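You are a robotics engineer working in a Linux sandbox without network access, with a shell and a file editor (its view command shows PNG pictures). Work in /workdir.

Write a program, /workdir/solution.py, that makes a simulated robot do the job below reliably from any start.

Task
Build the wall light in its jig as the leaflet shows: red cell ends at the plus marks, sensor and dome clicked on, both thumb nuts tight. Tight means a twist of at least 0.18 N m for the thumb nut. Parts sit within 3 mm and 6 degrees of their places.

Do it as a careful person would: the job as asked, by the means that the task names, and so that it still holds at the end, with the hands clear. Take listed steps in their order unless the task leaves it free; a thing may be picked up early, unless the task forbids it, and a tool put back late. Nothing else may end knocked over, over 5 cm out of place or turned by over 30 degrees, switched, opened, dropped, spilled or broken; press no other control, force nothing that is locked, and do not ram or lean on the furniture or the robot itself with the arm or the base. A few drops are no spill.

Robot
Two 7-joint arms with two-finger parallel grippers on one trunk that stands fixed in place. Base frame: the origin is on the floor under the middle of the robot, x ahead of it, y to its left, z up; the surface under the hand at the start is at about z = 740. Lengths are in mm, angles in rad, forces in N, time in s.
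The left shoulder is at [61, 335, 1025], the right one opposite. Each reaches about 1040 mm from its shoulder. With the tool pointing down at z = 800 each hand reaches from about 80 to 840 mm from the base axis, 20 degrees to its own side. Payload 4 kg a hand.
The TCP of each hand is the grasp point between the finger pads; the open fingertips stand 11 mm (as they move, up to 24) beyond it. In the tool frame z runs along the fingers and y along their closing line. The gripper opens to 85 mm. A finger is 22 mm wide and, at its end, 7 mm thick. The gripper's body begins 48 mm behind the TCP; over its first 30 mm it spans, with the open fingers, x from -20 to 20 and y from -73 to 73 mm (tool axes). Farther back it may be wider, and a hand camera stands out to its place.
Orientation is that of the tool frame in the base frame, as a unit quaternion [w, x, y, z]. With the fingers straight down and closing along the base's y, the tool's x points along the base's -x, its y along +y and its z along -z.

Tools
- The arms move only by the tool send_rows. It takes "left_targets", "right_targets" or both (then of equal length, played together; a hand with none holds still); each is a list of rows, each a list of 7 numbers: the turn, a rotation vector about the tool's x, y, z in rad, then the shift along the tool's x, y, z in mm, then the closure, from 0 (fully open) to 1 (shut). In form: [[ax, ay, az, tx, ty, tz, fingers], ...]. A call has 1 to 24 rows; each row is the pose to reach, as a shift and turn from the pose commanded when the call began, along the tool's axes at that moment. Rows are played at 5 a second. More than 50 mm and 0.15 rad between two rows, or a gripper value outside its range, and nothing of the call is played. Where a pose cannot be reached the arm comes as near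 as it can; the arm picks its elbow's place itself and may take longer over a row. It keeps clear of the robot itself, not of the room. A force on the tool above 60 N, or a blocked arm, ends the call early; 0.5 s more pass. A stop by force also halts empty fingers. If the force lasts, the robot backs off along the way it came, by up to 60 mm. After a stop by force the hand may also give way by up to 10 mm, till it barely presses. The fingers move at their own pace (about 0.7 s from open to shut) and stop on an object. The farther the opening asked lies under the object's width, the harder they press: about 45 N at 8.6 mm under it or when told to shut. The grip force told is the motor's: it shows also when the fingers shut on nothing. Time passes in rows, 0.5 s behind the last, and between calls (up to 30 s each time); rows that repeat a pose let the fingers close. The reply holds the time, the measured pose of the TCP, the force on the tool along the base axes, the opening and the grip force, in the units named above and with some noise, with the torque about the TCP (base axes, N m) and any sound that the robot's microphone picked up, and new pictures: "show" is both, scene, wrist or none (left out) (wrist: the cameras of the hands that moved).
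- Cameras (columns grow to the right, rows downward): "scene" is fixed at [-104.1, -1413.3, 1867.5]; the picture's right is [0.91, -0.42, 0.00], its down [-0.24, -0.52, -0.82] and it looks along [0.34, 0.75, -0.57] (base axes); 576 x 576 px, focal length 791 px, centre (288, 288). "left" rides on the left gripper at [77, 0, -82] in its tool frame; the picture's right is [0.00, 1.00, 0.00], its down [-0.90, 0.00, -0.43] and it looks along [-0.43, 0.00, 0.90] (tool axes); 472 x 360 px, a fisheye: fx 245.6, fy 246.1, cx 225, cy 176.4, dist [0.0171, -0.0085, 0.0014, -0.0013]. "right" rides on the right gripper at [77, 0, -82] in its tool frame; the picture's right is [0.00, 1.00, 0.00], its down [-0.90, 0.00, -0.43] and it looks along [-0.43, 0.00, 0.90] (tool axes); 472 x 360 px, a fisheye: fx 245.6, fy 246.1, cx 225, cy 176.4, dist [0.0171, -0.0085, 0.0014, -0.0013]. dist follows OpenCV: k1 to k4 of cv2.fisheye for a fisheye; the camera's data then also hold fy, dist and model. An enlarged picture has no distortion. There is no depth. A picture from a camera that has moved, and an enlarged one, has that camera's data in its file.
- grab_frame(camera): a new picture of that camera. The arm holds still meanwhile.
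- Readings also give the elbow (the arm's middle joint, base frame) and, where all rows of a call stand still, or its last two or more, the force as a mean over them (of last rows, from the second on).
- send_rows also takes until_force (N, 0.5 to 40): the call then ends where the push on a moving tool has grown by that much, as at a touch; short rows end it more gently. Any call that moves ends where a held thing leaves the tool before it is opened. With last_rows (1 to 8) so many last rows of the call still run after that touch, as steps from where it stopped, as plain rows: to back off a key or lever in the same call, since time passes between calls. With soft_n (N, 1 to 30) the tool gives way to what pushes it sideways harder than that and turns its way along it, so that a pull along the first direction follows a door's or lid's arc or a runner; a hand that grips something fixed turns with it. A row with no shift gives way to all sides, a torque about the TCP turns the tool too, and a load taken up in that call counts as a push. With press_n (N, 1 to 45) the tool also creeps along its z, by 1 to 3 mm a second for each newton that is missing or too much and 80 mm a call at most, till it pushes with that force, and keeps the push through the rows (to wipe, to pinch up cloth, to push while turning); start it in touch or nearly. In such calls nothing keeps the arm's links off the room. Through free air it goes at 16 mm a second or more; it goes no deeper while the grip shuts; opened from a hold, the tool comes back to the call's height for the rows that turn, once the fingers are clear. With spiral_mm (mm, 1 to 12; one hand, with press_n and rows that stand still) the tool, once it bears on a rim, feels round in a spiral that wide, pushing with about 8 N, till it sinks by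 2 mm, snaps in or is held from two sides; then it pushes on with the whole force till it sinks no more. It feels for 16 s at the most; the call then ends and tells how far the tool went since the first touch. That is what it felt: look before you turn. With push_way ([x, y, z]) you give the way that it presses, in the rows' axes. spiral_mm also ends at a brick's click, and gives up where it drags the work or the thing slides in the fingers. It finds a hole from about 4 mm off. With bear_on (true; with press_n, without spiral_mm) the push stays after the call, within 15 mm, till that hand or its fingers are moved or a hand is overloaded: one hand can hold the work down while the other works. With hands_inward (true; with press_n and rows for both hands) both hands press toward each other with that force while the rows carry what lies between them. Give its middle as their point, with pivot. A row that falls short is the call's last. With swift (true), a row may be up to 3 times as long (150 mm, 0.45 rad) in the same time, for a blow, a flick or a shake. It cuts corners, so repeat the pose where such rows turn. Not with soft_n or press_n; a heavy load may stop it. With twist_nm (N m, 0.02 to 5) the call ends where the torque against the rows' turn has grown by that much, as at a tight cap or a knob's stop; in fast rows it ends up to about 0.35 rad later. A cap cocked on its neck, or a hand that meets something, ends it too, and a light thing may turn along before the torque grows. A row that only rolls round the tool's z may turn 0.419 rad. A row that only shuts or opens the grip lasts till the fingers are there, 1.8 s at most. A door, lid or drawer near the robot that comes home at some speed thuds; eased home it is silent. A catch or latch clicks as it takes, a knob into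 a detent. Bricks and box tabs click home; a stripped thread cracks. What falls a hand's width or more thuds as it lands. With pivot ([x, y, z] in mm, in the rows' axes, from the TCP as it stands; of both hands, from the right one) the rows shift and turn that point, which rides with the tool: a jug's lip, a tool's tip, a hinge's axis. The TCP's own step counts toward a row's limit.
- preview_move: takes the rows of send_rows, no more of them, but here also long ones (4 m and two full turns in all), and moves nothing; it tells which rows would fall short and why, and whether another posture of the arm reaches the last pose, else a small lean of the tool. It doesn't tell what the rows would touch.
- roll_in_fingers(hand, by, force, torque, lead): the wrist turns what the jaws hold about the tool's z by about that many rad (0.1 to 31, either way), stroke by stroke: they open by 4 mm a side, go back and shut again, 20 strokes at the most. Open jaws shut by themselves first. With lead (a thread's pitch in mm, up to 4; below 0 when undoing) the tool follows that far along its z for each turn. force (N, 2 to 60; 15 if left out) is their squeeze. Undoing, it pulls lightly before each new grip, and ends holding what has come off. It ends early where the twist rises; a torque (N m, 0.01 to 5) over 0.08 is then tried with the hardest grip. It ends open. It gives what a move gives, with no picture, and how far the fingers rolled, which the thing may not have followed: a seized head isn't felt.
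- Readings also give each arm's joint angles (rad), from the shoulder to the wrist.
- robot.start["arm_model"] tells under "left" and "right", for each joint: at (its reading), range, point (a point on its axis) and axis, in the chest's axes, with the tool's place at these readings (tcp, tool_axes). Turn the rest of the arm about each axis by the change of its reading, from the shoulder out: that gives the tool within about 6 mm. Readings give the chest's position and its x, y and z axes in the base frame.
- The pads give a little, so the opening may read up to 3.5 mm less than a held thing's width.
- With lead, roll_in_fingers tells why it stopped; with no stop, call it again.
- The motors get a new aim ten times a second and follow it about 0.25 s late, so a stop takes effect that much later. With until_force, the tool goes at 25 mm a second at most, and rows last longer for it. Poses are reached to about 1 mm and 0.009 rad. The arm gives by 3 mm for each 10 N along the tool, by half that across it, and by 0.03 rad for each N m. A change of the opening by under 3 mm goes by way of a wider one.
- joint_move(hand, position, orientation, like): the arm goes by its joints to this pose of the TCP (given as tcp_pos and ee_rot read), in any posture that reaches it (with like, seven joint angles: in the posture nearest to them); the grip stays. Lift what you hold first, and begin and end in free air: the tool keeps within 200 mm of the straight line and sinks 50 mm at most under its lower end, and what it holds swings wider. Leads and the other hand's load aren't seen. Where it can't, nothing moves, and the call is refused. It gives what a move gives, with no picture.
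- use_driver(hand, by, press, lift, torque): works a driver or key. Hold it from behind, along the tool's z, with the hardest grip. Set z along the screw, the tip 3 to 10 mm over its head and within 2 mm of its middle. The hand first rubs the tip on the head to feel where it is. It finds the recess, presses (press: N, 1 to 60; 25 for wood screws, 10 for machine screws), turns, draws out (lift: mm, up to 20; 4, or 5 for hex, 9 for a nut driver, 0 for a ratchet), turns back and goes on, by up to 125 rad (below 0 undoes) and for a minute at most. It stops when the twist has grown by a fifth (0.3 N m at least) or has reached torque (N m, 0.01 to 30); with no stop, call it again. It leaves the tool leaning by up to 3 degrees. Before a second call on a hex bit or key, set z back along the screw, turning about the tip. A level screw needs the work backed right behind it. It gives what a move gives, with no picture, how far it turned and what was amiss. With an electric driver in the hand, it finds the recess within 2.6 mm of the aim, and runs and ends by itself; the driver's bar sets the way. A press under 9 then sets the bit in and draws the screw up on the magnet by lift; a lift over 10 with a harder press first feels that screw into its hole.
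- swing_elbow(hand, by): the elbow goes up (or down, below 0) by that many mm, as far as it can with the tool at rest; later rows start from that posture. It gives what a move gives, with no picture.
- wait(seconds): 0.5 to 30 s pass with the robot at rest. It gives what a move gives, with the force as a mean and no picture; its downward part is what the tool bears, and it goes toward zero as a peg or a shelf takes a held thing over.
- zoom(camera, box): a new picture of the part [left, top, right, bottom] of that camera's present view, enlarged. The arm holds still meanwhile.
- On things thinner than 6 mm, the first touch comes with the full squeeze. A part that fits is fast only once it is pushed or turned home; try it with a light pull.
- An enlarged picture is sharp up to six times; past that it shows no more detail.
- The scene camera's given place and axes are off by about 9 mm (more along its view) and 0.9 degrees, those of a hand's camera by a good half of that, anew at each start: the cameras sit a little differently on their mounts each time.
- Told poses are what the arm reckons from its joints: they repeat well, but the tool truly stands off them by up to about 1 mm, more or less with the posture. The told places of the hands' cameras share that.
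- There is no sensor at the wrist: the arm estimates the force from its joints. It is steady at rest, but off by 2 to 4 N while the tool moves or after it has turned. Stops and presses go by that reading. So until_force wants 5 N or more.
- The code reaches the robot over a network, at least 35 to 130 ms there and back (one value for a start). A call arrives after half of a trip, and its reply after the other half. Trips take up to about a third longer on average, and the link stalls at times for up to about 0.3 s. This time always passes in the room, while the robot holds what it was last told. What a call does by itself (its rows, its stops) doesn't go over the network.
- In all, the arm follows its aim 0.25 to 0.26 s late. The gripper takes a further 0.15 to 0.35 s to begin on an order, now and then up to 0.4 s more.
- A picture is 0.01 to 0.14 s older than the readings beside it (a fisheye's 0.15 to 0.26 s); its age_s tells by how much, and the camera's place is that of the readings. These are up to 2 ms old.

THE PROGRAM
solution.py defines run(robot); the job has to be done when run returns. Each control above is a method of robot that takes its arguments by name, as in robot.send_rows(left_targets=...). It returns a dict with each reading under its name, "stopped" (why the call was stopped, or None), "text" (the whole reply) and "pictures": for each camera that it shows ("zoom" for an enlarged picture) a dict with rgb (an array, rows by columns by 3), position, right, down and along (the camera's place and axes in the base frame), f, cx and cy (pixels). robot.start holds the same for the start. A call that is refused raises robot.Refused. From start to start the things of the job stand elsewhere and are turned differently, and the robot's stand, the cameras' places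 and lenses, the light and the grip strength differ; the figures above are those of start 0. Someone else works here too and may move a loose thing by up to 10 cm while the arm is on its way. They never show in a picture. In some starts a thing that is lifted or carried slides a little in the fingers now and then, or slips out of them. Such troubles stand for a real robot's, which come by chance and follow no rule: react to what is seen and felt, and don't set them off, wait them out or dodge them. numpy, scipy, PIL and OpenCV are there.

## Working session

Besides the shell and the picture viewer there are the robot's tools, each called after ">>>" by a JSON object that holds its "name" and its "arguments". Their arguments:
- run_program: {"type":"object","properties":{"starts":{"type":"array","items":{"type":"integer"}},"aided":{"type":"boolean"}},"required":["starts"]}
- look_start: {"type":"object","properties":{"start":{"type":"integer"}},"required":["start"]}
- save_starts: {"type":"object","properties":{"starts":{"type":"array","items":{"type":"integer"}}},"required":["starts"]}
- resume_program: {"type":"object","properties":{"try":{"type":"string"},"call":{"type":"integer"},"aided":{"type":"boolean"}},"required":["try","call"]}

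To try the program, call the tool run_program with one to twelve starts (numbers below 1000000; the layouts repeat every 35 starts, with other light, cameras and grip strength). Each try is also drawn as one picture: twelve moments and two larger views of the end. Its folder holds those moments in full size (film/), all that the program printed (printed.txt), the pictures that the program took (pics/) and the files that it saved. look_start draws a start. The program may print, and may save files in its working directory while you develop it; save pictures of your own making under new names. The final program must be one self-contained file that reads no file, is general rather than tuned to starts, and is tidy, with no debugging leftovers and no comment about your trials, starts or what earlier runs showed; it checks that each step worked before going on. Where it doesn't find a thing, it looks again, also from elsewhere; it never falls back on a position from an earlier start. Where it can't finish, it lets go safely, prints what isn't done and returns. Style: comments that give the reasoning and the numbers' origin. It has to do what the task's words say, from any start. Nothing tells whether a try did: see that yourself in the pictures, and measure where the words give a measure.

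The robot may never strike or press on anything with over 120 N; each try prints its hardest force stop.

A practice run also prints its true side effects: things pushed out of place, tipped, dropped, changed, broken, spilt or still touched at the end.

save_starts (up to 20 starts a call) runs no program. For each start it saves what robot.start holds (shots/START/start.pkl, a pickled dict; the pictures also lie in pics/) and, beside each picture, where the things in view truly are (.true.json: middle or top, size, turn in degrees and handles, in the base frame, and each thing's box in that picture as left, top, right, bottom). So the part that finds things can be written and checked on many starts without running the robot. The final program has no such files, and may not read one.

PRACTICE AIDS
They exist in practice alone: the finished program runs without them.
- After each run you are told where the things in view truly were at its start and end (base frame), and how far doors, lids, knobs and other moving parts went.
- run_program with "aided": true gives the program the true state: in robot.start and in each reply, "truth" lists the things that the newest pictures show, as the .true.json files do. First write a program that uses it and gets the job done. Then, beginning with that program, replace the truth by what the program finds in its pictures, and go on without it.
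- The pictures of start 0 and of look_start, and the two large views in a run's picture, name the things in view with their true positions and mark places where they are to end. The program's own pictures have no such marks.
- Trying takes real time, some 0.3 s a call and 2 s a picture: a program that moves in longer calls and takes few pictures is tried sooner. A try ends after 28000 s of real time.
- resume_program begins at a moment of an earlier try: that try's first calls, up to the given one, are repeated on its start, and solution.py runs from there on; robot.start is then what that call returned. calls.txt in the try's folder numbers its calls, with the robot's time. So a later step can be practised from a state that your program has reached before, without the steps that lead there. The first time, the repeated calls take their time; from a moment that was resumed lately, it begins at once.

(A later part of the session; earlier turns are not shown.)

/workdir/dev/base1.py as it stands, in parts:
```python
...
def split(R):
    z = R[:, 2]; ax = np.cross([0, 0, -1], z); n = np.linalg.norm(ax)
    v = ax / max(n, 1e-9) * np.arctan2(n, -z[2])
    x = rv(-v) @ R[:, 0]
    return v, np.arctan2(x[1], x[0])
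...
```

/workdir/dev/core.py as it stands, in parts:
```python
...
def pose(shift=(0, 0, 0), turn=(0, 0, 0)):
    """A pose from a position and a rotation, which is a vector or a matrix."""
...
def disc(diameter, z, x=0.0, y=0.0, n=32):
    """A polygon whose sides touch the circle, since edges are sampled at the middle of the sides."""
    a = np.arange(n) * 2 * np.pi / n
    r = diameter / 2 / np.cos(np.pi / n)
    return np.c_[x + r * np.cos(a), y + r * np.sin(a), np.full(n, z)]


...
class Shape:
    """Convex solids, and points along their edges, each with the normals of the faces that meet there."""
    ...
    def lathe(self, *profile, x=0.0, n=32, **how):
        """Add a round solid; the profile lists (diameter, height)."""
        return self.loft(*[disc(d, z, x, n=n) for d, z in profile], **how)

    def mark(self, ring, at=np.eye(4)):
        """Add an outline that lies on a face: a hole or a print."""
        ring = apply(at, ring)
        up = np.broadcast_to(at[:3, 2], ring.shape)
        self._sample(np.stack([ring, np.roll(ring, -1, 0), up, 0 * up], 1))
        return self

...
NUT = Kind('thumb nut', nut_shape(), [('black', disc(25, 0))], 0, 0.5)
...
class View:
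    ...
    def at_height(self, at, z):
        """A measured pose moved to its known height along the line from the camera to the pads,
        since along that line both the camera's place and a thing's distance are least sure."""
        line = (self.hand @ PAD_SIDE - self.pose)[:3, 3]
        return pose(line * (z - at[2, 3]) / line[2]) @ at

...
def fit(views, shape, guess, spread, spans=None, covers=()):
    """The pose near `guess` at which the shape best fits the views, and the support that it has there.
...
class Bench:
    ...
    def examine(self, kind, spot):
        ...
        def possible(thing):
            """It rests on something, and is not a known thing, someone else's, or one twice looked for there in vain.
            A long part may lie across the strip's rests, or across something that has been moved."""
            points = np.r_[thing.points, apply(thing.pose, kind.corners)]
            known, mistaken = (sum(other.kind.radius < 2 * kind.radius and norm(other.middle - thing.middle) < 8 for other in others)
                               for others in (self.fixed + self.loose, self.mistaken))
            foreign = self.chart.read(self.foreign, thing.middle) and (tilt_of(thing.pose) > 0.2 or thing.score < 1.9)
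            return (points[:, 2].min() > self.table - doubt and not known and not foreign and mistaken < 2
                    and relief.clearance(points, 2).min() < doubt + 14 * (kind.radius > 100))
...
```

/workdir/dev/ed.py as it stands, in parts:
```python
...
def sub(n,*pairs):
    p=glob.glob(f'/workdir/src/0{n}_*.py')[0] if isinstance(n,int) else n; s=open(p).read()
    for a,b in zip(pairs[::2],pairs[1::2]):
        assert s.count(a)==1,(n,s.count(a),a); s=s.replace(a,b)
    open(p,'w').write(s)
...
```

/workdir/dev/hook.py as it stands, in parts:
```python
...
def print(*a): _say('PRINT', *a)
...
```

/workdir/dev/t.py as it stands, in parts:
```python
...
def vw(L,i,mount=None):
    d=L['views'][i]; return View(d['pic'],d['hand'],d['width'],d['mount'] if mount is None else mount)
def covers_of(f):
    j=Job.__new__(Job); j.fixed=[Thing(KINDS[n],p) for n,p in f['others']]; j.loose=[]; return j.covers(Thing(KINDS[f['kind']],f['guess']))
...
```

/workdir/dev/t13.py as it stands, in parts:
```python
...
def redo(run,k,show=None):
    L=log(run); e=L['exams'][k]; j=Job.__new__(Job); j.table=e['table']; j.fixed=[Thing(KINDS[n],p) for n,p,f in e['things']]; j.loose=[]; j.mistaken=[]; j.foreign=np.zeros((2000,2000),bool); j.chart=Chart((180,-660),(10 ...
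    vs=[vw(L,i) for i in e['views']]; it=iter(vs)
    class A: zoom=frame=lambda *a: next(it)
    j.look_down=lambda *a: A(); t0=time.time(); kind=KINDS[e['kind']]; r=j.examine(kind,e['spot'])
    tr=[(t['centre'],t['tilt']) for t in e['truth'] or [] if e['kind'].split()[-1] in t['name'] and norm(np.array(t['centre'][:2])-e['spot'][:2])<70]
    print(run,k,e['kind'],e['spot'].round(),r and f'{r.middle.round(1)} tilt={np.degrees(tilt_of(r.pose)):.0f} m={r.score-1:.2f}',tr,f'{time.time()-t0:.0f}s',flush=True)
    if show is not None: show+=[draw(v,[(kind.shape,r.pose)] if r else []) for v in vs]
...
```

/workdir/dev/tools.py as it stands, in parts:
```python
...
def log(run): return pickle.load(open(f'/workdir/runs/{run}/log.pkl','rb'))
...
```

```bash
cd /workdir; cat src/08_*.py
```

```text
# ----------------------------------------------------------------------------------------- the job

class Step(typing.NamedTuple):
    """A part, and where it sits on its carrier. `clicks` is how many parts are clicked on once it is."""
    kind: Kind
    carrier: Kind
    x: float
    z: float
    clicks: int = 0


STEPS = [Step(CASE, JIG, 0, 0),
         Step(BOARD, CASE, 104.8, 4), *[Step(CELL, CASE, x, 4) for x in BAYS],
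         Step(STRIP, CASE, 0, 25),
         Step(SENSOR, STRIP, 0, 1.6, 1),
         *[Step(CUP, STRIP, x, 1.6) for x in sorted(LEDS)],
         *[Step(LENS, STRIP, x, 9.6) for x in (-65, 65)],
         Step(HOOD, STRIP, 0, -13),
         Step(DOME, HOOD, 0, 37, 2), *[Step(NUT, HOOD, x, 37) for x in STUDS]]
PITCH = 0.8  # of an M5 thread


class Job(Bench):
    def __init__(self, robot):
        super().__init__(robot)
        self.done, self.tight = {}, set()
        self.trail = []  # where the part in hand has been
        self.disturbed = False  # whether something may have fallen on the lamp

    def seat(self, step):
        return self.carrier(step.carrier).pose @ flat(step.x, 0, step.z)

    def sits(self, thing, step):
        """Whether a thing is in its seat, with a margin to the 3 mm and 6 degrees asked, and fast if it has to be."""
        if thing.kind is not step.kind or self.call.clicks < step.clicks or step.kind is NUT and step not in self.tight:
            return False
        off = inv(nearest_alike(step.kind, self.seat(step), thing.pose)) @ thing.pose
        return norm(off[:2, 3]) < 2.5 and abs(off[2, 3]) < 2.5 and norm(turn_of(off)) < 0.085

    # ---- taking a part

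    def free_spot(self, thing):
        """Poses on an empty bit of the mat in front of the jig, which both arms reach with ease."""
        kind, jig = thing.kind, self.carrier(JIG)
        yaws = (np.pi / 2, -np.pi / 2) if kind.radius > 100 else np.arange(12) * np.pi / 6
        spots = Chart((340, -160), np.array((jig.middle[0] - 100, 140)), 10).points(self.table).reshape(-1, 3)
        outline = np.concatenate([apply(flat(yaw=yaw), kind.shape.edges[::15, 0]) for yaw in yaws])[:, :2]
        others = cKDTree(np.concatenate([other.points[:, :2] for other in self.fixed + self.loose if other is not thing]))
        room = others.query(spots[:, None, :2] + outline)[0].min(1)
        spot = spots[np.argmax(np.minimum(room, 50) - norm(spots - thing.middle, axis=1) / 50 - abs(spots[:, 1]) / 40)]
        return [flat(*spot, yaw) for yaw in yaws]

    def choose(self, step):
        """The thing to take next, how, and where to put it down if it can't go straight to its seat.
        What has fallen on the jig comes first."""
        strays = [thing for thing in self.loose if self.carrier(JIG).covers(thing.middle)]
        things = sorted(strays, key=lambda thing: thing.points[:, 2].max())[-1:]
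        options = []
        for stop_over in (False, True):
            for thing in things or [thing for thing in self.loose if thing.kind is step.kind]:
                if stop_over:
                    seats = self.free_spot(thing)
                elif thing.kind is step.kind and tilt_of(thing.pose) < 0.35:
                    seats = alike(step.kind, self.seat(step))
                else:
                    continue
                spot = seats[0][:3, 3]
                plan = plan_grip(self.arms, thing, self.relief(thing.middle, thing), seats, self.relief(spot, thing), stop_over)
                if plan:
                    doubt, detour = 10 * ramp(thing.score, 1.6, 1.2), 6 + 100 * (norm(spot - thing.middle) < 40)
                    options.append((plan.cost + doubt + detour * stop_over, thing, plan, seats if stop_over else None))
            if any(option[0] < (8 if step.kind.radius < 100 else 30) for option in options):
                break
        return min(options, key=lambda option: option[0], default=[None] * 4)[1:]

    def inspect(self, thing, plan):
        """Look at a thing from above its grip. True if it lies as planned."""
        arm, kind = plan.arm, thing.kind
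        planned = thing.pose = plan.hand @ plan.hold.held
        view, level = arm.zoom(thing.points, 14), tilt_of(planned) < 0.03 and kind is not CELL
        turn = np.pi / kind.ways if kind in (BOARD, SENSOR) else 6 / kind.radius * bool(kind.ways)  # unsure from afar
        if level or kind is CELL:  # a cell may lie askew on its rack
            spread, spans = (9, 9, 2, 0.003, 0.003, turn) if level else (9, 9, 4, 0, 0.1, turn), (10, 10, 0, 0, 0, turn)
        else:
            spread, spans = (2, 2, 2, 0.03, 0.03, 0.03), (3, 3, 3, 0, 0, 0)
        at, support = self.measure(view, thing, spread, spans)
        if kind.radius > 100:
            thing.pose = fit_lengthwise([arm.frame()], kind.shape, at, self.covers(thing))[0]
            at, support = self.measure(view, thing, (1, *spread[1:]), (2, 2, 0, 0, 0, 0.01))
        if support < SHOWS or not right_colour([view], kind, at):
            self.mistaken.append(Thing(kind, planned))
            raise Failed(f'the {kind.name} is not where it was seen')
        thing.pose, thing.score = view.at_height(at, planned[2, 3]) if level else at, 2.5
        return norm(apply(thing.pose, kind.corners) - apply(planned, kind.corners), axis=1).max() < 7

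    def reach_for(self, thing, plan):
        arm, hand = plan.arm, thing.pose @ inv(plan.hold.held)
        if not close(arm.aim, hand, np.inf, 0.1):
            arm.move(raised(hand, HOVER - 15))
        if all(arm.lower(hand, 9) > 3 for _ in range(2)):  # far out, the force reading alone may stop it once
            arm.shunned.append(hand)
            raise Failed(f'the fingers met something above the {thing.kind.name}')
        return hand

    def draw_nearer(self, thing, plan):
        arm, hand = plan.arm, self.reach_for(thing, plan)
        way = -unit(hand[:3, 2] * (1, 1, 0))
        arm.play([pose(way * distance) @ hand for distance in range(5, 60, 5)], until_force=8)
        thing.pose = pose(way * ((arm.pose - hand)[:3, 3] @ way - 5)) @ thing.pose  # the fingers began 5 mm behind it
        arm.move(pose(5 * UP - 6 * way) @ arm.aim)
        arm.let_go()

    def pick(self, thing, plan):
        arm, kind, hold = plan.arm, thing.kind, plan.hold
        hand = self.reach_for(thing, plan)
        arm.set_opening(hold.grip.width - 9)  # the full squeeze
        if abs(arm.width - hold.grip.width) > 4.5:
            arm.shunned.append(hand)
            raise Failed(f'the fingers closed to {arm.width:.0f} mm where the {kind.name} was')
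        stray = inv(arm.pose) @ hand
        thing.pose = arm.pose @ flat(y=-stray[1, 3]) @ stray @ hold.held  # the fingers centre it
        if tilt_of(thing.pose) < 0.35:
            view = arm.zoom(thing.points, 6)
            spread = (2, 0.5, 1, 0.01 * (kind is not CELL), 0.005, 0.03 * bool(kind.ways))
            at, support = self.measure(view, thing, spread, (5, 1, 0, 0, 0, 0) if hold.proper else (9, 5, 0, 0, 0, 5 / kind.radius))
            if support < 0.5 * SHOWS:  # it is dark between the fingers
                raise Failed(f'the {kind.name} does not show between the fingers as it should')
            thing.pose = view.at_height(at, thing.pose[2, 3])
        arm.load, arm.held = thing, inv(arm.pose) @ thing.pose

    def carry(self, arm, goal, descend=True):
        """Take the load to a goal, or to as low above it as is safe from all sides."""
        poses = plan_carry(arm, goal, self.relief(arm.pose[:3, 3] / 2 + goal[:3, 3] / 2, arm.load, 700))
        if descend or poses[-1][2, 3] < goal[2, 3]:
            poses += plumb(poses[-1], goal[2, 3])
        try:
            arm.go(poses)
        finally:
            reached = np.argmin([norm(at[:3, 3] - arm.pose[:3, 3]) for at in poses])
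            self.trail += [(at @ arm.held)[:3, 3] for at in poses[:reached + 1]]
            arm.load.pose = arm.pose @ arm.held

    def hand_over(self, giver):
        """Pass a part that lay upside down to the other hand, which takes it from the opposite side. Gives that arm."""
        taker, = (arm for arm in self.arms if arm is not giver)
        thing, hold = giver.load, holds(giver.load.kind)[0]

        def facing(arm, share):
            """From pointing down (0) to pointing at the other hand (1), with the fingers crosswise to that one's."""
            spot = 400, arm.sign * (190 - 150 * share) - 60, self.table + 150
            return hand_pose(spot, np.pi / 4, (-arm.sign * share * np.pi / 2, 0, 0))

        def lean(arm, shares):
            for share in shares:  # in stages, so that the elbow is kept up
                arm.go(arm.line(arm.aim, facing(arm, share), 20, 0.12))
        self.carry(giver, facing(giver, 0))
        taker.asked = hold.grip.width + 18
        self.travel(taker, facing(taker, 0))
        try:
            for arm in (taker, giver):
                lean(arm, (0.35, 0.7, 1))
            goal = pose((giver.pose @ giver.held - taker.aim @ hold.held)[:3, 3]) @ taker.aim
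            taker.play(taker.line(taker.aim, goal, 5, 0.1) + [goal], until_force=9)
            taker.set_opening(hold.grip.width - 9)
            if abs(taker.width - hold.grip.width) < 2:
                giver.load, taker.load, taker.held = None, thing, hold.held
        finally:
            for arm in sorted(self.arms, key=lambda arm: arm.load is not None):
                if not arm.load or arm.empty:
                    arm.load = None
                    arm.set_opening(hold.grip.width + 18)
                lean(arm, [share for share in (0.95, 0.65, 0.3, 0) if share * np.pi / 2 <= norm(lean_and_yaw(arm.aim)[0])])
        if not taker.load:
            raise Failed(f'the {taker.side} hand did not get hold of the {thing.kind.name}')
        self.park(giver)
        return taker

    def put_down(self, arm, spots):
        thing, spot = arm.load, spots[0][:3, 3]
        if from_below(arm.held):
            arm = self.hand_over(arm)
        _, hand = plan_setting(arm, thing.kind, arm.held, arm.width, arm.pose, spots, self.relief(spot, thing))
        self.carry(arm, raised(hand, 20))
        arm.lower(hand, 6, past=1)
        thing.pose = hand @ arm.held
        arm.let_go()
        if tilt_of(thing.pose) < 0.6:  # from there it falls on its foot
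            thing.pose = flat(*thing.pose[:2, 3], self.table, yaw_of(thing.pose))
        else:
            self.loose.remove(thing)
            self.search_for(thing.kind, [spot])

    # ---- seating a part

    def see_seat(self, view, step, part):
        """Measure a step's carrier, which has a little play on its own seat. Gives the view's error, as `register` does."""
        error, carrier = self.register(view, self.seat(step)[:3, 3], part), self.carrier(step.carrier)
        for below in (below for below in self.done if below.kind is step.carrier):
            middle = nearest_alike(below.kind, self.seat(below), carrier.pose)
            at, support = fit([view], below.kind.shape, middle, (0.7, 0.7, 0.3, 0, 0, 0.004), (1.3, 1.3, 0, 0, 0, 0), self.covers(carrier))
            if support > 0.6 * SHOWS:
                carrier.pose = raised(at, middle[2, 3] - at[2, 3])
        return error

    def aim(self, arm, step):
        """Bring the part near its seat and measure both from one spot, so that the errors of arm and camera
        cancel. Gives the hand's pose that seats the part."""
        thing, kind, seat = arm.load, step.kind, self.seat(step)
        _, hand = plan_setting(arm, kind, arm.held, arm.width, arm.pose, alike(kind, seat), self.relief(seat[:3, 3], thing))
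        above = raised(hand, GRIPS[kind].entry + 20)
        spot = apply(seat, [(x, y, 0) for x in np.linspace(-1, 1, 15) * (kind.radius + 10) for y in (-27, 27)])
        if kind.radius > 40:  # a long part would hide its seat, so it is held to one side
            sides = [flat((100 if kind is HOOD else 85) * side, -kind.radius / 3 * np.sign(hand[1, 0])) @ above for side in BOTH]
            self.carry(arm, min(sides, key=lambda at: arm.strain(at) + abs(at[0, 3] - arm.pose[0, 3]) / 100), False)
            views = [arm.zoom(thing.points, 8), arm.zoom(spot, 15)]
        else:
            self.carry(arm, above)
            views = [arm.zoom(np.r_[thing.points, spot], 4)]
        self.check_hold(arm, views[0], 8)
        error, seat = self.see_seat(views[-1], step, thing), self.seat(step)
        if kind is NUT:  # the stud has play in the hood's hole
            seat = fit(views, STUD.shape, seat, (0.7, 0.7, 0, 0, 0, 0), (1.5, 1.5, 0, 0, 0, 0), [(NUT.shape, thing.pose)])[0]
        return nearest_alike(kind, views[-1].at_height(error @ seat, seat[2, 3]), thing.pose) @ inv(arm.held)

    def check_hold(self, arm, view, doubt):
        """Measure the part in the hand, whose ends may have slid by `doubt` mm. Its depth and pitch show poorly,
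        so they are kept unless it clearly has."""
        thing, kind = arm.load, arm.load.kind
        roll, turn = kind is not CELL, 0.03 * bool(kind.ways)
        thing.pose = arm.pose @ arm.held @ flat(yaw=0 if kind.ways else yaw_of(inv(arm.held)))
        kept, support = self.measure(view, thing, (1, 0.5, 1, 0.005 * roll, 0.005, turn), None)
        # It can only slide along the pads and swivel between them.
        order = [0, 1, 2, 3, 4, 5] if abs(thing.pose[:3, 1] @ arm.pose[:3, 1]) > 0.7 else [1, 0, 2, 4, 3, 5]
        slid, better = self.measure(view, thing, np.take((5, 1, 5, 0.05 * roll, 0.2, turn), order),
                                    np.take((10, 1, 7, 0, doubt / (kind.radius + 15), 0), order))
        if max(support, better) < 0.8 * SHOWS:
            raise Failed(f'the {kind.name} does not show in the hand as it should')
        thing.pose = slid if better > support + 0.1 else view.at_height(kept, thing.pose[2, 3])
        arm.held = inv(arm.pose) @ thing.pose

    def insert(self, arm, step, hand, radius):
        """Lower the part into its seat. Where it catches on a rim, lift it a little and try round about."""
        arm.move(raised(hand, arm.aim[2, 3] - hand[2, 3]))
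        allowed = 8 if step.kind is NUT else 1.7  # a nut slides down the stud's tip to 6 mm above the hood
        goals = [hand, hand] + [pose(shift) @ hand for shift in disc(2 * radius, 0, n=6)[[0, 3, 1, 4, 2, 5]]]
        goals += [hand @ flat(yaw=side * radius / step.kind.radius) for side in BOTH if step.kind.ways]
        gap = None
        for goal in goals:
            if gap and step.kind is STRIP:  # it has 0.5 mm of play on the studs' shanks: slide it over their shoulders
                arm.play(arm.line(raised(arm.aim, -1.5), raised(goal, gap - 1.5), 0.5, 0.004))
            elif gap:
                arm.move(raised(goal, gap + 2.5))
            gap = arm.lower(goal, 9 if step.clicks else 7, past=5 if step.clicks else 2)
            if arm.empty or (self.call.clicks >= step.clicks if step.clicks else gap < allowed):
                return True
        # A part that caught at one end has swivelled in the fingers: lift it well clear, and see how it hangs.
        arm.go(plumb(arm.aim, hand[2, 3] + 1.5 * GRIPS[step.kind].entry + 15, 10))
        arm.load.pose = arm.pose @ arm.held
        self.check_hold(arm, arm.zoom(arm.load.points, 20), 8 + GRIPS[step.kind].entry / 2)
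        return False

    def screw(self, arm, step):
        """Run the nut down till it is tight, which takes some 38 rad. Then add a margin, as far as the pads hold."""
        arm.load = None  # from here on it must not be lifted: the lamp would come with it
        self.tight.discard(step)
        for _ in range(6):
            why = arm.roll(31, torque=0.21, lead=PITCH)
            if 'twist' in why:
                arm.roll(0.4, torque=0.3)
                self.tight.add(step)
                return
            if 'nothing' in why:
                break
        raise Failed(f"the nut did not come tight: {why or 'it turns on and on'}")

    def look_at_seat(self, arm, thing, step):
        """Measure a part and its carrier in one close-up. True if the part shows there."""
        kind, thing.pose = step.kind, nearest_alike(step.kind, self.seat(step), thing.pose)
        view = arm.zoom(thing.points, 18)
        self.see_seat(view, step, thing)
        spread = (2, 2, 1, 0.03 * (kind is not CELL), 0.03, 0.05 * bool(kind.ways))
        thing.pose, support = self.measure(view, thing, spread, (3, 3, 1, 0, 0, 0))
        return support > SHOWS

    def place(self, arm, step):
        thing, seat = arm.load, self.seat(step)
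        if step.kind is NUT and close(thing.pose, seat, 8, np.inf):  # it is on its thread, and may be cocked
            arm.load = None
            arm.roll(-np.pi)
        elif not any(self.insert(arm, step, self.aim(arm, step), radius) for radius in (0.8, 1.6)):
            raise Failed(f'the {step.kind.name} does not go into its seat')
        self.trail.append(seat[:3, 3])
        thing.pose = arm.pose @ arm.held
        if step.kind is NUT and not (arm.load and arm.empty):
            self.screw(arm, step)
            thing.pose = self.seat(step)
        arm.let_go()
        if not self.look_at_seat(arm, thing, step):
            raise Failed(f'the {step.kind.name} does not show in its seat')

    # ---- mishaps

    def recover(self, arm, thing):
        """Set down what is still in the hand, or else look for it."""
        self.disturbed |= any(self.carrier(JIG).covers(spot, thing.kind.radius) for spot in self.trail[1:])
        if arm.load and not arm.empty:
            with contextlib.suppress(Failed):
                self.put_down(arm, self.free_spot(thing))
                return
        if arm.load and not arm.empty:
            arm.lower(raised(arm.aim, self.table - thing.points[:, 2].min()), 6)
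        arm.let_go()
        self.loose.remove(thing)
        self.search_for(thing.kind, self.trail)

    def undo(self, step):
        """Count a part as loose again, with all that lies on it."""
        thing = self.done[step]
        for other in STEPS[STEPS.index(step):]:
            upper = self.done.get(other)
            if upper and (upper.covers(thing.middle) or thing.covers(upper.middle)):
                if other in self.tight or self.call.clicks >= other.clicks > 0:
                    raise Stuck(f'the {step.kind.name} is out of place, and the {other.kind.name} is already fast')
                self.fixed.remove(upper)
                self.loose.append(self.done.pop(other))

    def review(self):
        """After a fall on the lamp, see whether the parts that lie open are still in their seats."""
        self.disturbed = False
        for step, thing in list(self.done.items()):
            above = [self.done[other] for other in STEPS[STEPS.index(step) + 1:] if other in self.done]
            if step.kind in (BOARD, CELL, CUP, LENS) and not any(other.covers(thing.middle) for other in above):
                if not (self.look_at_seat(self.look_down(thing.middle), thing, step) and self.sits(thing, step)):
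                    print(f'A {step.kind.name} has left its seat.')
                    self.undo(step)
                    self.loose.remove(thing)
                    self.search_for(step.kind, [thing.middle])

    def attempt(self, step):
        """Move one thing, toward getting this step done."""
        if self.disturbed and not any(self.carrier(JIG).covers(thing.middle) for thing in self.loose):
            self.review()
            return
        thing, plan, spots = self.choose(step)
        if not thing:
            self.loose = [thing for thing in self.loose if thing.kind is not step.kind]
            self.search_for(step.kind, [])
            return
        self.clear_of(plan.arm)
        plan.arm.asked, self.trail = plan.opening, [thing.middle]
        self.travel(plan.arm, raised(plan.hand, HOVER))
        try:
            if not self.inspect(thing, plan):
                return
            if plan.hold.grip is RAKE:
                self.draw_nearer(thing, plan)
                return
            self.pick(thing, plan)
            if spots:
                self.put_down(plan.arm, spots)
            else:
                self.place(plan.arm, step)
        except Failed as trouble:
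            print(f'Trying again: {trouble}.')
            self.recover(next((arm for arm in self.arms if arm.load), plan.arm), thing)

    def next_step(self):
        for step in STEPS:
            if step in self.done and self.call.clicks < step.clicks:
                print(f'The {step.kind.name} has popped off.')
                self.undo(step)
            if step not in self.done:
                thing = next((thing for thing in self.loose if self.sits(thing, step)), None)
                if not thing:
                    return step
                self.loose.remove(thing)
                self.fixed.append(thing)
                self.done[step] = thing
        return None

    def build(self):
        self.survey()
        tries = dict.fromkeys(STEPS, 0)
        while step := self.next_step():
            tries[step] += 1
            if tries[step] > 14:
                raise Stuck(f'the {step.kind.name} would not go in place')
            try:
                self.attempt(step)
            except Failed as trouble:
                print(f'Trying again: {trouble}.')

    def withdraw(self):
        for arm in self.arms:
            with contextlib.suppress(Failed, Stuck):
                if arm.load:
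                    self.put_down(arm, self.free_spot(arm.load))
            with contextlib.suppress(Failed):
                self.park(arm)


def run(robot):
    job = Job(robot)
    try:
        job.build()
        print('The wall light is built.')
    except (Failed, Stuck) as trouble:
        print(f'Giving up: {trouble}. Not done:', ', '.join(step.kind.name for step in STEPS if step not in job.done))
    job.withdraw()
```

```bash
cd /workdir/dev; ls; cat build.py ed.py fault.py fast.py res.sh f.sh; cat t13.py
```

```text
base0.py
base1.py
build.py
cal1.py
cal2.py
cal3.py
cal4.py
core.py
dim1.py
dim2.py
dim3.py
ed.py
exp.py
f.sh
fast.py
fault.py
hook.py
ik.py
jt.py
mont.py
mv.py
o.sh
r.sh
res.sh
s.sh
sv.py
t.py
t1.py
t10.py
t11.py
t12.py
t13.py
t14.py
t15.py
t16.py
t17.py
t18.py
t19.py
t2.py
t20.py
t21.py
t22.py
t23.py
t24.py
t25.py
t26.py
t27.py
t27b.py
t28.py
t3.py
t4.py
t5.py
t6.py
t7.py
t8.py
t9.py
tools.py
tr.py
tri1.py
vis0.py
"""usage: build.py [dev_file ...]  -> solution.py (core + dev files); always writes dev/core.py"""
import glob,sys
core=''.join(open(f).read() for f in sorted(glob.glob('/workdir/src/0*.py'))).rstrip()+'\n'
open('/workdir/dev/core.py','w').write(core)
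if __name__=='__main__':
    open('/workdir/solution.py','w').write(core+''.join('\n\n'+open('/workdir/dev/'+f).read() for f in sys.argv[1:]))
import glob
def sub(n,*pairs):
    p=glob.glob(f'/workdir/src/0{n}_*.py')[0] if isinstance(n,int) else n; s=open(p).read()
    for a,b in zip(pairs[::2],pairs[1::2]):
        assert s.count(a)==1,(n,s.count(a),a); s=s.replace(a,b)
    open(p,'w').write(s)
def between(n,a,b,new):
    p=glob.glob(f'/workdir/src/0{n}_*.py')[0]; s=open(p).read()
    assert s.count(a)==1,(n,a); i=s.index(a); j=s.index(b,i+1) if b else len(s)
    open(p,'w').write(s[:i]+new+s[j:])
# dev only: let parts go on the way, to practise the recovery
_FT = dict(armed=False, hit=set(), rng=None, rate={CUP: 0.15, CELL: 0.25}, other=0.45)
def _arm_fault(job, step):
    if _FT['rng'] is None: _FT['rng'] = np.random.default_rng(int(abs(job.arms[0].mount[0, 3]) * 1e4) + 1)
    _FT['armed'] = step not in _FT['hit'] and _FT['rng'].random() < _FT['rate'].get(step.kind, _FT['other'])
    _FT['hit'].add(step)
_wrap(Job, 'attempt', None, _arm_fault)
_go = Arm.go
def _go2(arm, poses, **how):
    if arm.load and not how and _FT['armed']:
        _FT['armed'] = False
        k = _FT['rng'].integers(5, len(poses) + 5); part = (poses + poses[-1:] * 5)[:k]
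        if len(part) > 20: arm.play(part[:-20]); part = part[-20:]
        rows = arm.rows(part)
        for r in rows[-3:]: r[6] = 1 - (arm.width + 5) / 85
        arm.follow(arm.call('send_rows', **{arm.side + '_targets': rows}), part[-1])
        arm.play([arm.aim])
        _say('FAULT', arm.load.kind.name, f'{k}/{len(poses)}', (arm.pose @ arm.held)[:3, 3].round(), 'empty' if arm.empty else f'w={arm.width}')
        raise Failed('injected')
    _go(arm, poses, **how)
Arm.go = _go2
# dev only: leave the nuts on their studs unscrewed
def _screw(job, arm, step): arm.load = None; job.tight.add(step)
Job.screw = _screw
_seat = Job.seat
Job.seat = lambda job, step: raised(_seat(job, step), 5.2 * (step in job.tight))
#!/bin/bash
# usage: res.sh RUN_startS call [dev files]
cd /workdir/dev; r=$1; c=$2; shift 2; python build.py hook.py "$@"; sed -i "s/^RESUME = None.*/RESUME = ('$r', $c)/" ../solution.py
#!/bin/bash
for d in /workdir/runs/$1_start*; do echo -n "== ${d##*start}: "; grep -E 'PRINT|EXAMINE|PUTDOWN|END|Error|sits=False|ok=False|FAULT|pop|crack' $d/out.txt | grep -v "injected" | sed -E 's/  */ /g; s/; the commanded pose.*//; s/^\[([0-9]+) [0-9]+\]/\1/; s/.*EXAMINE.*None.*/-/; s/.*EXAMINE.*-> \[.* ([0-9]+)\.[0-9 ]*\] tilt=([0-9]+).*/z\1t\2/; s/.*PUTDOWN.*/PD/; s/ FAULT (.*) [0-9]+\/.* (empty|w=.*)/ *\1/; s/PRINT (Trying again: the )?//; s/Not done.*//; s/reflector |thumb |driver |lamp |back //g; s/ off=.*//; s/real.*//' | cut -c1-70 | head -${2:-70} | tr '\n' ' '; echo; done
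from t import *
def redo(run,k,show=None):
    L=log(run); e=L['exams'][k]; j=Job.__new__(Job); j.table=e['table']; j.fixed=[Thing(KINDS[n],p) for n,p,f in e['things']]; j.loose=[]; j.mistaken=[]; j.foreign=np.zeros((2000,2000),bool); j.chart=Chart((180,-660),(1060,720),2); j.room_map=np.full(j.chart.size,1000.)
    vs=[vw(L,i) for i in e['views']]; it=iter(vs)
    class A: zoom=frame=lambda *a: next(it)
    j.look_down=lambda *a: A(); t0=time.time(); kind=KINDS[e['kind']]; r=j.examine(kind,e['spot'])
    tr=[(t['centre'],t['tilt']) for t in e['truth'] or [] if e['kind'].split()[-1] in t['name'] and norm(np.array(t['centre'][:2])-e['spot'][:2])<70]
    print(run,k,e['kind'],e['spot'].round(),r and f'{r.middle.round(1)} tilt={np.degrees(tilt_of(r.pose)):.0f} m={r.score-1:.2f}',tr,f'{time.time()-t0:.0f}s',flush=True)
    if show is not None: show+=[draw(v,[(kind.shape,r.pose)] if r else []) for v in vs]
if __name__=='__main__':
    ims=[]
    for k in sys.argv[2:]: redo(sys.argv[1],int(k),ims)
    mont(ims,4,'/workdir/tmp/m.png',1)
```

```bash
cd /workdir/dev; cat hook.py; cat mv.py; ./f.sh 031 | cut -c1-220 | head -150
```

```text
# ======== development logging (not part of the final program)
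import pickle as _pk, time as _time, traceback as _tb, builtins as _bi, os as _os
np.set_printoptions(suppress=True, precision=2, linewidth=220)
_out = open('out.txt', 'w'); _V = []; _F = []; _N = [0, 0.0]; _R = []
def _say(*a): _bi.print(f'[{_N[0]} {_N[1]:.0f}]', *a, file=_out, flush=True)
def print(*a): _say('PRINT', *a)
def _six(T): return f'{T[:3,3].round(2)} {(turn_of(T)*1000).round().astype(int)}'
class _Robot:
    def __init__(s, r): s._r = r; s.start = r.start; s.Refused = r.Refused
    def __getattr__(s, n):
        f = getattr(s._r, n)
        def g(**k):
            _N[0] += 1; r = f(**k); _R.append((n, k, r)); _N[1] = r.get('time', _N[1]) or _N[1]
            ex = [l for l in r['text'].split('\n') if l and not l.startswith(('time', 'left_', 'right_', 'chest', 'left joints allow', 'right joints allow'))]
            if ex and n not in ('zoom', 'grab_frame') and not k.get('show'): _say('   >', n, {a: b for a, b in k.items() if 'targets' not in a and a != 'push_way'}, ' / '.join(ex)[:400])
            return r
        return g
def _wrap(obj, name, after=None, before=None):
    f = obj[name] if isinstance(obj, dict) else getattr(obj, name, None)
    if f is None: return
    def g(*a, **k):
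        b = before(*a, **k) if before else None
        r = f(*a, **k)
        if after: after(r, b, *a, **k)
        return r
    obj.__setitem__(name, g) if isinstance(obj, dict) else setattr(obj, name, g)
def _view(v, b, arm, pic): v.id = len(_V); _V.append(dict(pic=pic, hand=v.hand, width=v.width, mount=arm.mount, side=arm.side, call=_N[0]))
_wrap(Arm, 'view', _view)
def _state(job): return [(t.kind.name, t.pose, t in job.fixed) for t in job.fixed + job.loose]
def _meas(r, g, job, view, thing, spread, spans=None):
    _F.append(dict(view=view.id, kind=thing.kind.name, guess=g, at=r[0], match=r[1], spread=spread, spans=spans, others=[(t.kind.name, t.pose) for t in job.fixed + job.loose if t is not thing]))
    _say(f'  fit#{len(_F)-1} v{view.id} {thing.kind.name} m={r[1]:.2f} d={_six(inv(g) @ r[0])} z={r[0][2,3]:.1f}')
_wrap(Job, 'measure', _meas, lambda job, view, thing, *a, **k: thing.pose)
_wrap(Job, 'pick', lambda r, b, job, t, p: _say(f'  gripped w={p.arm.width} dheld={_six(inv(p.hold.held) @ p.arm.held)} F={p.arm.force}'))
_wrap(Job, 'inspect', None, lambda job, t, p: _say(f'PICK {t.kind.name} {t.middle.round()} tilt={np.degrees(tilt_of(t.pose)):.0f} {p.arm.side} cost={p.cost:.1f} open={p.opening:.0f} lean={np.degrees(lean_and_yaw(inv(p.hold.held))[0]).round()} yaw={np.degrees(lean_and_yaw(p.hand)[1]):.0f}'))
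_wrap(Job, 'survey', lambda r, b, job: (_say('SURVEY', round(job.table, 1), ' '.join(f'{t.kind.name.split()[-1]}({t.middle[0]:.0f},{t.middle[1]:.0f}){t.score:.1f}' for t in job.fixed + job.loose))))
_wrap(Arm, 'lower', lambda r, b, arm, goal, *a, **k: _say(f'  lowered err={(arm.pose[:3,3]-goal[:3,3]).round(1)} {(turn_of(arm.pose @ inv(goal))*1000).round().astype(int)} F={arm.force}'))
_wrap(Arm, 'roll', lambda r, b, arm, *a, **k: _say(f'  rolled d={(arm.pose[:3,3]-b).round(1)} F={arm.force} T={_R[-1][2][arm.side+"_torque"]}'), lambda arm, *a, **k: arm.pose[:3, 3])
_wrap(Job, 'insert', lambda r, b, job, arm, step, *a: _say(f'INSERT {step.kind.name} ok={r} calls={_N[0]-b}'), lambda *a: _N[0])
_wrap(Job, 'check_hold', lambda r, b, job, arm, *a: _say(f'  hold d={_six(inv(nearest_alike(arm.load.kind, b, arm.held)) @ arm.held)}'), lambda job, arm, *a: arm.held)
_wrap(Job, 'put_down', None, lambda job, arm, spots: _say('PUTDOWN', spots[0][:3, 3].round()))
_wrap(Job, 'look_at_seat', lambda r, b, job, arm, t, step: _say(f'SEAT {t.kind.name} shows={r} sits={job.sits(t, step)} off={_six(inv(nearest_alike(t.kind, job.seat(step), t.pose)) @ t.pose)}'))
_X = []
def _exam(r, b, job, kind, spot):
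    _X.append(dict(views=[len(_V) - 2, len(_V) - 1], kind=kind.name, spot=spot, things=_state(job), table=job.table, at=r and r.pose, truth=_R[-1][2].get('truth')))
    _say(f'EXAMINE#{len(_X)-1} v{len(_V)-1} {kind.name} {spot.round()} ->', r and f'{r.middle.round(1)} tilt={np.degrees(tilt_of(r.pose)):.0f} m={r.score-1:.2f}', f'cpu={_time.process_time()-b:.0f}')
_wrap(Job, 'examine', _exam, lambda *a: _time.process_time())
_S = {}; _ALL = list(STEPS)
def _snap(job, step, *a):
    k = _ALL.index(step); things = job.fixed + job.loose
    _say(f'STEP {k} {step.kind.name}')
    _S[_N[0]] = dict(things=_state(job), scores=[t.score for t in things], done={_ALL.index(s): things.index(t) for s, t in job.done.items()}, clicks=job.call.clicks, tight=[_ALL.index(s) for s in job.tight], arms=[(a.mount, a.asked) for a in job.arms], table=job.table, room=job.room_map, foreign=job.foreign)
_wrap(Job, 'attempt', None, _snap)
_wrap(Arm, 'lift_elbow', lambda r, b, arm: _N[0] > b[0] and _say('  elbow', b[1], '->', arm.elbow), lambda arm: (_N[0], arm.elbow))
RESUME = None  # (run, call number in out.txt)
def _restore(job, snap):
    kinds = {k.name: k for k in KIT}
    job.table, job.room_map, job.call.clicks, job.tight = snap['table'], snap['room'], snap['clicks'], {_ALL[k] for k in snap['tight']}
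    job.foreign = snap.get('foreign', job.foreign)
    for a, s in zip(job.arms, snap['arms']): a.mount, a.asked = s
    for (n, p, fx), sc in zip(snap['things'], snap['scores']): (job.fixed if fx else job.loose).append(Thing(kinds[n], p, sc))
    job.done = {_ALL[k]: job.fixed[i] for k, i in snap['done'].items()}
_run = run
def run(robot):
    t0 = _time.time()
    try:
        if RESUME:
            Job.survey = lambda job: _restore(job, _pk.load(open(f'/workdir/runs/{RESUME[0]}/log.pkl', 'rb'))['snaps'][RESUME[1]])
        _run(_Robot(robot))
    except Exception:
        _say(_tb.format_exc())
    finally:
        _say('END real', round(_time.time() - t0), 'cpu', round(_time.process_time())); _pk.dump(dict(views=_V, fits=_F, snaps=_S, calls=_R, start=robot.start, exams=_X), open('log.pkl', 'wb'))
_wrap(Job, 'register', lambda r, b, job, v, spot, part: _say(f'  reg v{v.id} err={(apply(r, spot) - spot).round(1)} {yaw_of(r)*1000:.0f} m={_LAST[0]:.2f}'))
_LAST = [0]
_wrap(globals(), 'fit', lambda r, b, *a, **k: _LAST.__setitem__(0, r[1]))
_wrap(Job, 'see_seat', lambda r, b, job, v, step, part: _say(f'  carrier d={_six(inv(b) @ job.seat(step))} m={_LAST[0]:.2f}'), lambda job, v, step, part: job.seat(step))
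"""mv.py cols scale run:id,id ..."""
from t import *
ims=[];lab=[]
for a in sys.argv[3:]:
    run,ids=a.split(':'); run=run.replace('_','_start'); L=log(run)
    for i in map(int,ids.split(',')):
        items=[(KINDS[f['kind']].shape,f['at']) for f in L['fits'] if f['view']==i]+[(KINDS[x['kind']].shape,x['at']) for x in L['exams'] if i in x['views'] and x['at'] is not None]
        ims.append(draw(vw(L,i),items if float(sys.argv[2])>0 else [],abs(float(sys.argv[2])))); lab.append(f'{run[9:]}:{i}')
mont(ims,int(sys.argv[1]),'/workdir/tmp/m.png',1,lab)
== 24: 31 *board z749t0 54 cell is not where it was seen. z749t0 85 *cell z749t0 142 *sensor z748t0 174 *cup - z781t0 235 *cup z781t5 296 *lens z745t6 326 lens is not where it was seen. z746t17 338 fingers met something 
== 25: 28 *board z749t0 89 *cell z765t3 147 *sensor z748t0 176 *cup z780t0 245 cup is not where it was seen. z748t0 274 *lens z745t0 359 *nut - - - - - - - - - 440 Giving up: a nut is nowhere to be seen.  441 END  
== 28: 56 *cell z767t12 119 fingers closed to 11 mm where the sensor was. z748t0 176 *cup z752t149 PD 261 cup is not where it was seen. z748t179 PD 327 *lens z747t19 364 fingers met something above the lens. z747t24 378 
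== 29: 14 *case z789t8 100 *strip z748t20 PD 153 *sensor z783t1 278 *lens z745t0 313 *hood - - - - - - 375 Giving up: a hood is nowhere to be seen.  376 END  
== 3: 29 *board z752t12 68 *cell z749t0 126 *sensor z752t1 153 *cup z780t4 244 *lens z745t0 285 *lens z745t0 327 *hood z760t0 337 SEAT lens shows=True sits=False 337 A lens has left its seat. - - - - - - - - - - - 415 Gi
== 30: 29 *board z757t30 41 fingers closed to 26 mm where the board was. z756t31 PD 97 *cell z749t0 164 *sensor - - - z782t1 283 *lens - - z742t12 338 lens is not where it was seen. - z742t9 357 fingers met something abo
== 31: 14 *case z788t8 72 *cell z749t0 88 fingers met something above the cell. z749t0 144 *sensor z748t0 173 *cup - z778t3 247 *cup z748t0 293 *lens z745t0 334 *hood - - - - - - - - 417 Giving up: a hood is nowhere to b
== 33: 14 *case z790t8 43 *board z749t0 56 board is not where it was seen. z749t0 140 *sensor z748t0 168 *cup z748t0 285 *hood z760t0 324 *dome z749t0 373 *nut z747t0 394 The wall light is built. 399 END  
```

```bash
cd /workdir/dev; cp -r ../src ../src_v2_031; cat t.py; python - <<'E'
from ed import *
sub(7,"""            known, mistaken = (sum(other.kind.radius < 2 * kind.radius and norm(other.middle - thing.middle) < 8 for other in others)
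""","""            known, mistaken = (sum(0.5 < other.kind.radius / kind.radius < 2 and norm(other.middle - thing.middle) < 8 for other in others)
""")
E
python build.py; python t13.py 031_start3 8;  python t13.py 031_start25 6
```

```text
import build
from core import *
import core, pickle, time, sys, json
from tools import log, truth, mont
np.set_printoptions(suppress=True, precision=3, linewidth=200)
S12=(0,1,3,6,9,10,13,18,23,26,27,32)
def oldview(d,m=None): return View(d,pose(d['tp'],d['tR']),d['w'],NOM if m is None else m)
def draw(v,items,scale=1,crop=None):
    im=cv2.resize(np.ascontiguousarray(v.rgb[:,:,::-1]).astype(np.uint8),None,fx=scale,fy=scale,interpolation=cv2.INTER_CUBIC)
    for k,(sh,at,*cov) in enumerate(items):
        e=v.outline(sh,at,*cov)
        for u in (v.project(apply(at,e[:,0]))+.5)*scale-.5:
            if 0<=u[0]<im.shape[1]-1 and 0<=u[1]<im.shape[0]-1: im[int(round(u[1])),int(round(u[0]))]=[(255,0,255),(0,255,255),(0,0,255)][k%3]
    return im
NOM=pose([77,0,-82],Rotation.from_matrix(np.array([[0,1,0],[-.903,0,-.43],[-.43,0,.903]]).T).as_matrix())
def padfix(d): return mount_from_pads(oldview(d))
KINDS={k.name:k for k in KIT}
def vw(L,i,mount=None):
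    d=L['views'][i]; return View(d['pic'],d['hand'],d['width'],d['mount'] if mount is None else mount)
def covers_of(f):
    j=Job.__new__(Job); j.fixed=[Thing(KINDS[n],p) for n,p in f['others']]; j.loose=[]; return j.covers(Thing(KINDS[f['kind']],f['guess']))
def showviews(run,ids,cols=4,scale=1,out='/workdir/tmp/m.png',marks=True):
    L=log(run); ims=[]
    for i in ids: ims.append(draw(vw(L,i),[(KINDS[f['kind']].shape,f['at'],covers_of(f)) for f in L['fits'] if f['view']==i and marks],scale))
    mont(ims,cols,out,1,[str(i) for i in ids])
class Replay:
    class Refused(Exception): pass
    def __init__(s,run): L=log(run); s.start=L['start']; s.calls=list(L['calls'])
    def __getattr__(s,n):
        def g(**k):
            m,_,r=s.calls.pop(0); assert m==n,(m,n); return r
        return g
031_start3 8 lens [585. 205. 785.] None [([583.0, 205.0, 786.0], 0)] 8s
031_start25 6 thumb nut [ 542. -187.  748.] None [] 1s
```

View /workdir/tmp/m.png

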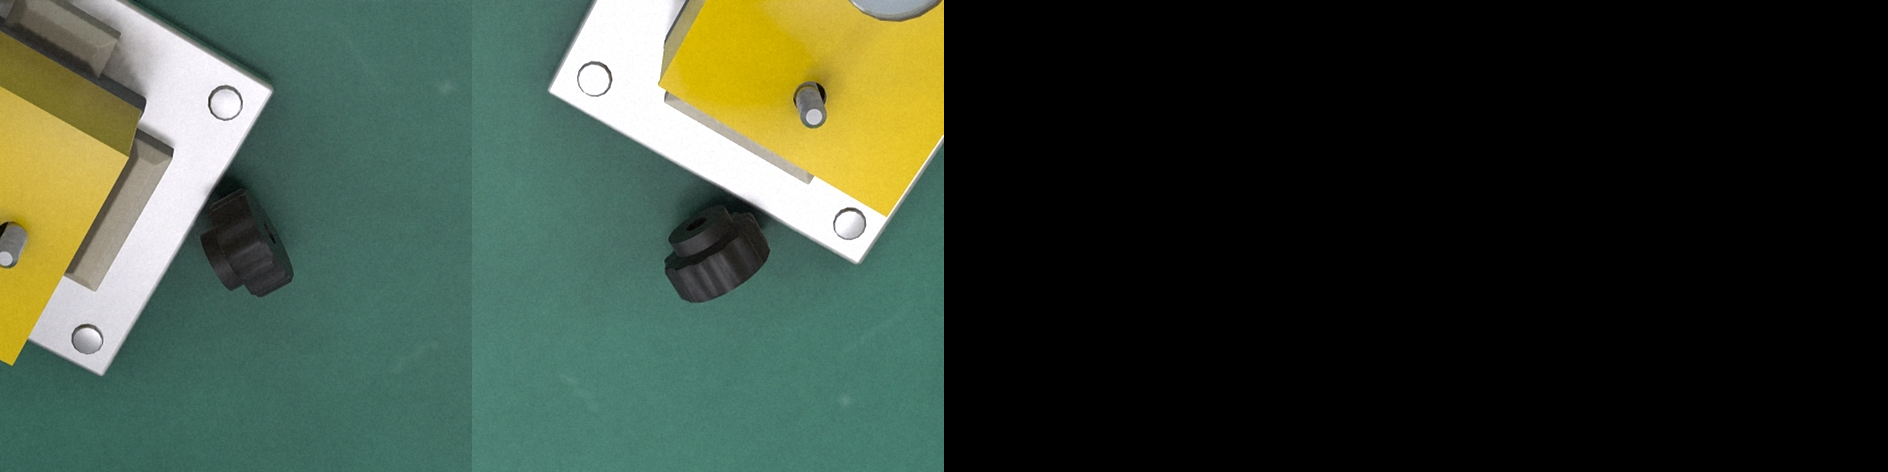

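```bash
cd /workdir/dev; cat > t29.py <<'E'
from t import *
import glob
from t13 import redo
old=NUT.shape
under=pose(turn=(np.pi,0,0))
new=(Shape(0.7).lathe((13.5, 0), (13.5, 5)).lathe((25, 5), (24.05, 14.6)).mark(disc(5.6, 14.6)).mark(disc(5.6,0),under))
for run in ['028_start'+d.split('start')[-1] for d in glob.glob('/workdir/runs/028_start*')]+['026_start'+d.split('start')[-1] for d in glob.glob('/workdir/runs/026_start*')][:4]:
    L=log(run)
    for f in L['fits']:
        if f['kind']=='thumb nut':
            v=vw(L,f['view']); r=[fit([v],s,f['guess'],f['spread'],f['spans'],covers_of(f)) for s in (old,new)]
            a,b=[v.at_height(x[0],f['guess'][2,3]) for x in r]
            print(run,f['view'],f['spread'][0],f'{r[0][1]:.2f} {r[1][1]:.2f}',(v.hand[:3,:3].T@(b-a)[:3,3]).round(2), round(r[1][0][2,3]-r[0][0][2,3],2))
NUT.shape=new
redo('031_start25',6)
E
python t29.py | tail -70
```

```text
028_start16 97 1 0.57 0.47 [0.01 0.06 0.  ] 0.12
028_start16 97 5.0 0.63 0.53 [-0.01 -0.   -0.  ] 0.04
028_start16 98 2 0.57 0.47 [-0.    0.02  0.  ] 0.07
028_start22 88 9 0.57 0.47 [-0.06  0.01  0.  ] 0.26
028_start22 89 2 0.51 0.37 [ 0.03 -0.02 -0.  ] 0.12
028_start22 90 1 0.53 0.44 [ 0.03 -0.02 -0.  ] 0.11
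028_start22 90 5.0 0.57 0.48 [ 0.01 -0.02 -0.  ] 0.12
028_start22 91 2 0.54 0.48 [-0.03  0.05 -0.  ] 0.07
028_start22 92 9 0.67 0.49 [-0.02  0.   -0.  ] 0.16
028_start22 93 2 0.45 0.32 [ 0.04 -0.02  0.  ] 0.24
028_start22 94 1 0.54 0.43 [0.03 0.03 0.  ] 0.23
028_start22 94 5.0 0.58 0.45 [0.01 0.04 0.  ] 0.09
028_start22 95 2 0.71 0.58 [-0.03 -0.   -0.  ] -0.05
028_start20 97 9 0.67 0.50 [-0.02 -0.01 -0.  ] 0.16
028_start20 98 2 0.59 0.48 [ 0.05 -0.    0.  ] 0.23
028_start20 99 1 0.57 0.52 [0.03 0.   0.  ] 0.14
028_start20 99 5.0 0.61 0.54 [ 0.08 -0.01  0.  ] 0.36
028_start20 100 2 0.59 0.50 [-0.01  0.03 -0.  ] 0.03
028_start20 101 9 0.73 0.55 [-0.01  0.    0.  ] 0.11
028_start20 102 2 0.58 0.47 [ 0.01  0.01 -0.  ] 0.04
028_start20 103 1 0.60 0.51 [ 0.02  0.01 -0.  ] 0.08
028_start20 103 5.0 0.61 0.53 [ 0.01 -0.01  0.  ] 0.08
028_start20 104 2 0.51 0.46 [-0.03  0.04  0.  ] 0.04
026_start15 107 9 0.64 0.46 [-0.03  0.    0.  ] 0.17
026_start15 108 2 0.53 0.33 [-0.02  0.01 -0.  ] -0.14
026_start15 109 1 0.46 0.36 [-0.   -0.01 -0.  ] -0.03
026_start15 109 5.0 0.50 0.41 [ 0.08 -0.08  0.  ] 0.33
026_start15 110 2 0.54 0.44 [-0.01 -0.05 -0.  ] 0.15
026_start15 111 9 0.70 0.52 [0.01 0.02 0.  ] -0.06
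026_start15 112 2 0.51 0.41 [0.   0.01 0.  ] -0.01
026_start15 113 9 0.69 0.51 [-0.01 -0.01 -0.  ] 0.09
026_start15 114 2 0.57 0.45 [ 0.02 -0.01  0.  ] 0.08
026_start15 115 1 0.59 0.53 [0.03 0.01 0.  ] 0.11
026_start15 115 5.0 0.60 0.53 [0.01 0.01 0.  ] 0.1
026_start15 116 2 0.59 0.50 [-0.02  0.04  0.  ] 0.05
026_start9 88 9 0.72 0.53 [-0.02 -0.   -0.  ] 0.12
026_start9 89 2 0.41 0.35 [ 0.03 -0.05  0.  ] 0.24
026_start9 90 1 0.52 0.43 [ 0.03 -0.03  0.  ] 0.17
026_start9 90 5.0 0.58 0.46 [ 0.13 -0.13  0.  ] 0.61
026_start9 91 2 0.61 0.50 [-0.05 -0.12  0.  ] 0.16
026_start9 92 9 0.69 0.49 [-0.02  0.01  0.  ] 0.17
026_start9 93 2 0.46 0.35 [0.04 0.03 0.  ] 0.06
026_start9 94 1 0.51 0.42 [ 0.03  0.03 -0.  ] 0.06
026_start9 94 5.0 0.58 0.48 [ 0.11 -0.   -0.  ] 0.42
026_start9 95 2 0.60 0.51 [-0.02  0.1  -0.  ] 0.12
026_start19 93 9 0.74 0.53 [-0.05  0.    0.  ] 0.23
026_start19 94 2 0.66 0.47 [ 0.03 -0.03 -0.  ] 0.19
026_start19 95 9 0.66 0.50 [-0.01  0.   -0.  ] 0.09
026_start19 96 2 0.59 0.48 [ 0.02 -0.    0.  ] 0.13
026_start19 97 1 0.57 0.52 [ 0.01 -0.    0.  ] 0.1
026_start19 97 5.0 0.57 0.52 [ 0.02 -0.02  0.  ] 0.13
026_start19 98 2 0.58 0.49 [-0.04  0.05 -0.  ] 0.11
026_start19 99 9 0.67 0.52 [0.01 0.01 0.  ] 0.03
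026_start19 100 2 0.71 0.50 [0.01 0.01 0.  ] 0.03
026_start19 101 9 0.73 0.53 [-0.01 -0.    0.  ] 0.1
026_start19 102 2 0.60 0.49 [ 0.03 -0.01 -0.  ] 0.17
026_start19 103 1 0.60 0.53 [ 0.03  0.   -0.  ] 0.12
026_start19 103 5.0 0.62 0.54 [ 0.03  0.01 -0.  ] 0.16
026_start19 104 2 0.64 0.50 [-0.02  0.    0.  ] 0.04
026_start12 86 9 0.73 0.55 [-0.01 -0.    0.  ] 0.11
026_start12 87 2 0.65 0.52 [ 0.02 -0.   -0.  ] 0.1
026_start12 88 1 0.55 0.50 [ 0.02 -0.01 -0.  ] 0.04
026_start12 88 5.0 0.57 0.51 [-0.04 -0.01  0.  ] -0.09
026_start12 89 2 0.63 0.50 [-0.02 -0.08 -0.  ] 0.18
026_start12 90 9 0.71 0.52 [0.   0.01 0.  ] 0.07
026_start12 91 2 0.50 0.42 [ 0.04 -0.   -0.  ] 0.18
026_start12 92 1 0.57 0.51 [ 0.03 -0.01 -0.  ] 0.09
026_start12 92 5.0 0.63 0.56 [0.02 0.01 0.  ] 0.12
026_start12 93 2 0.66 0.52 [-0.01  0.1   0.  ] 0.01
031_start25 6 thumb nut [ 542. -187.  748.] None [] 2s
```

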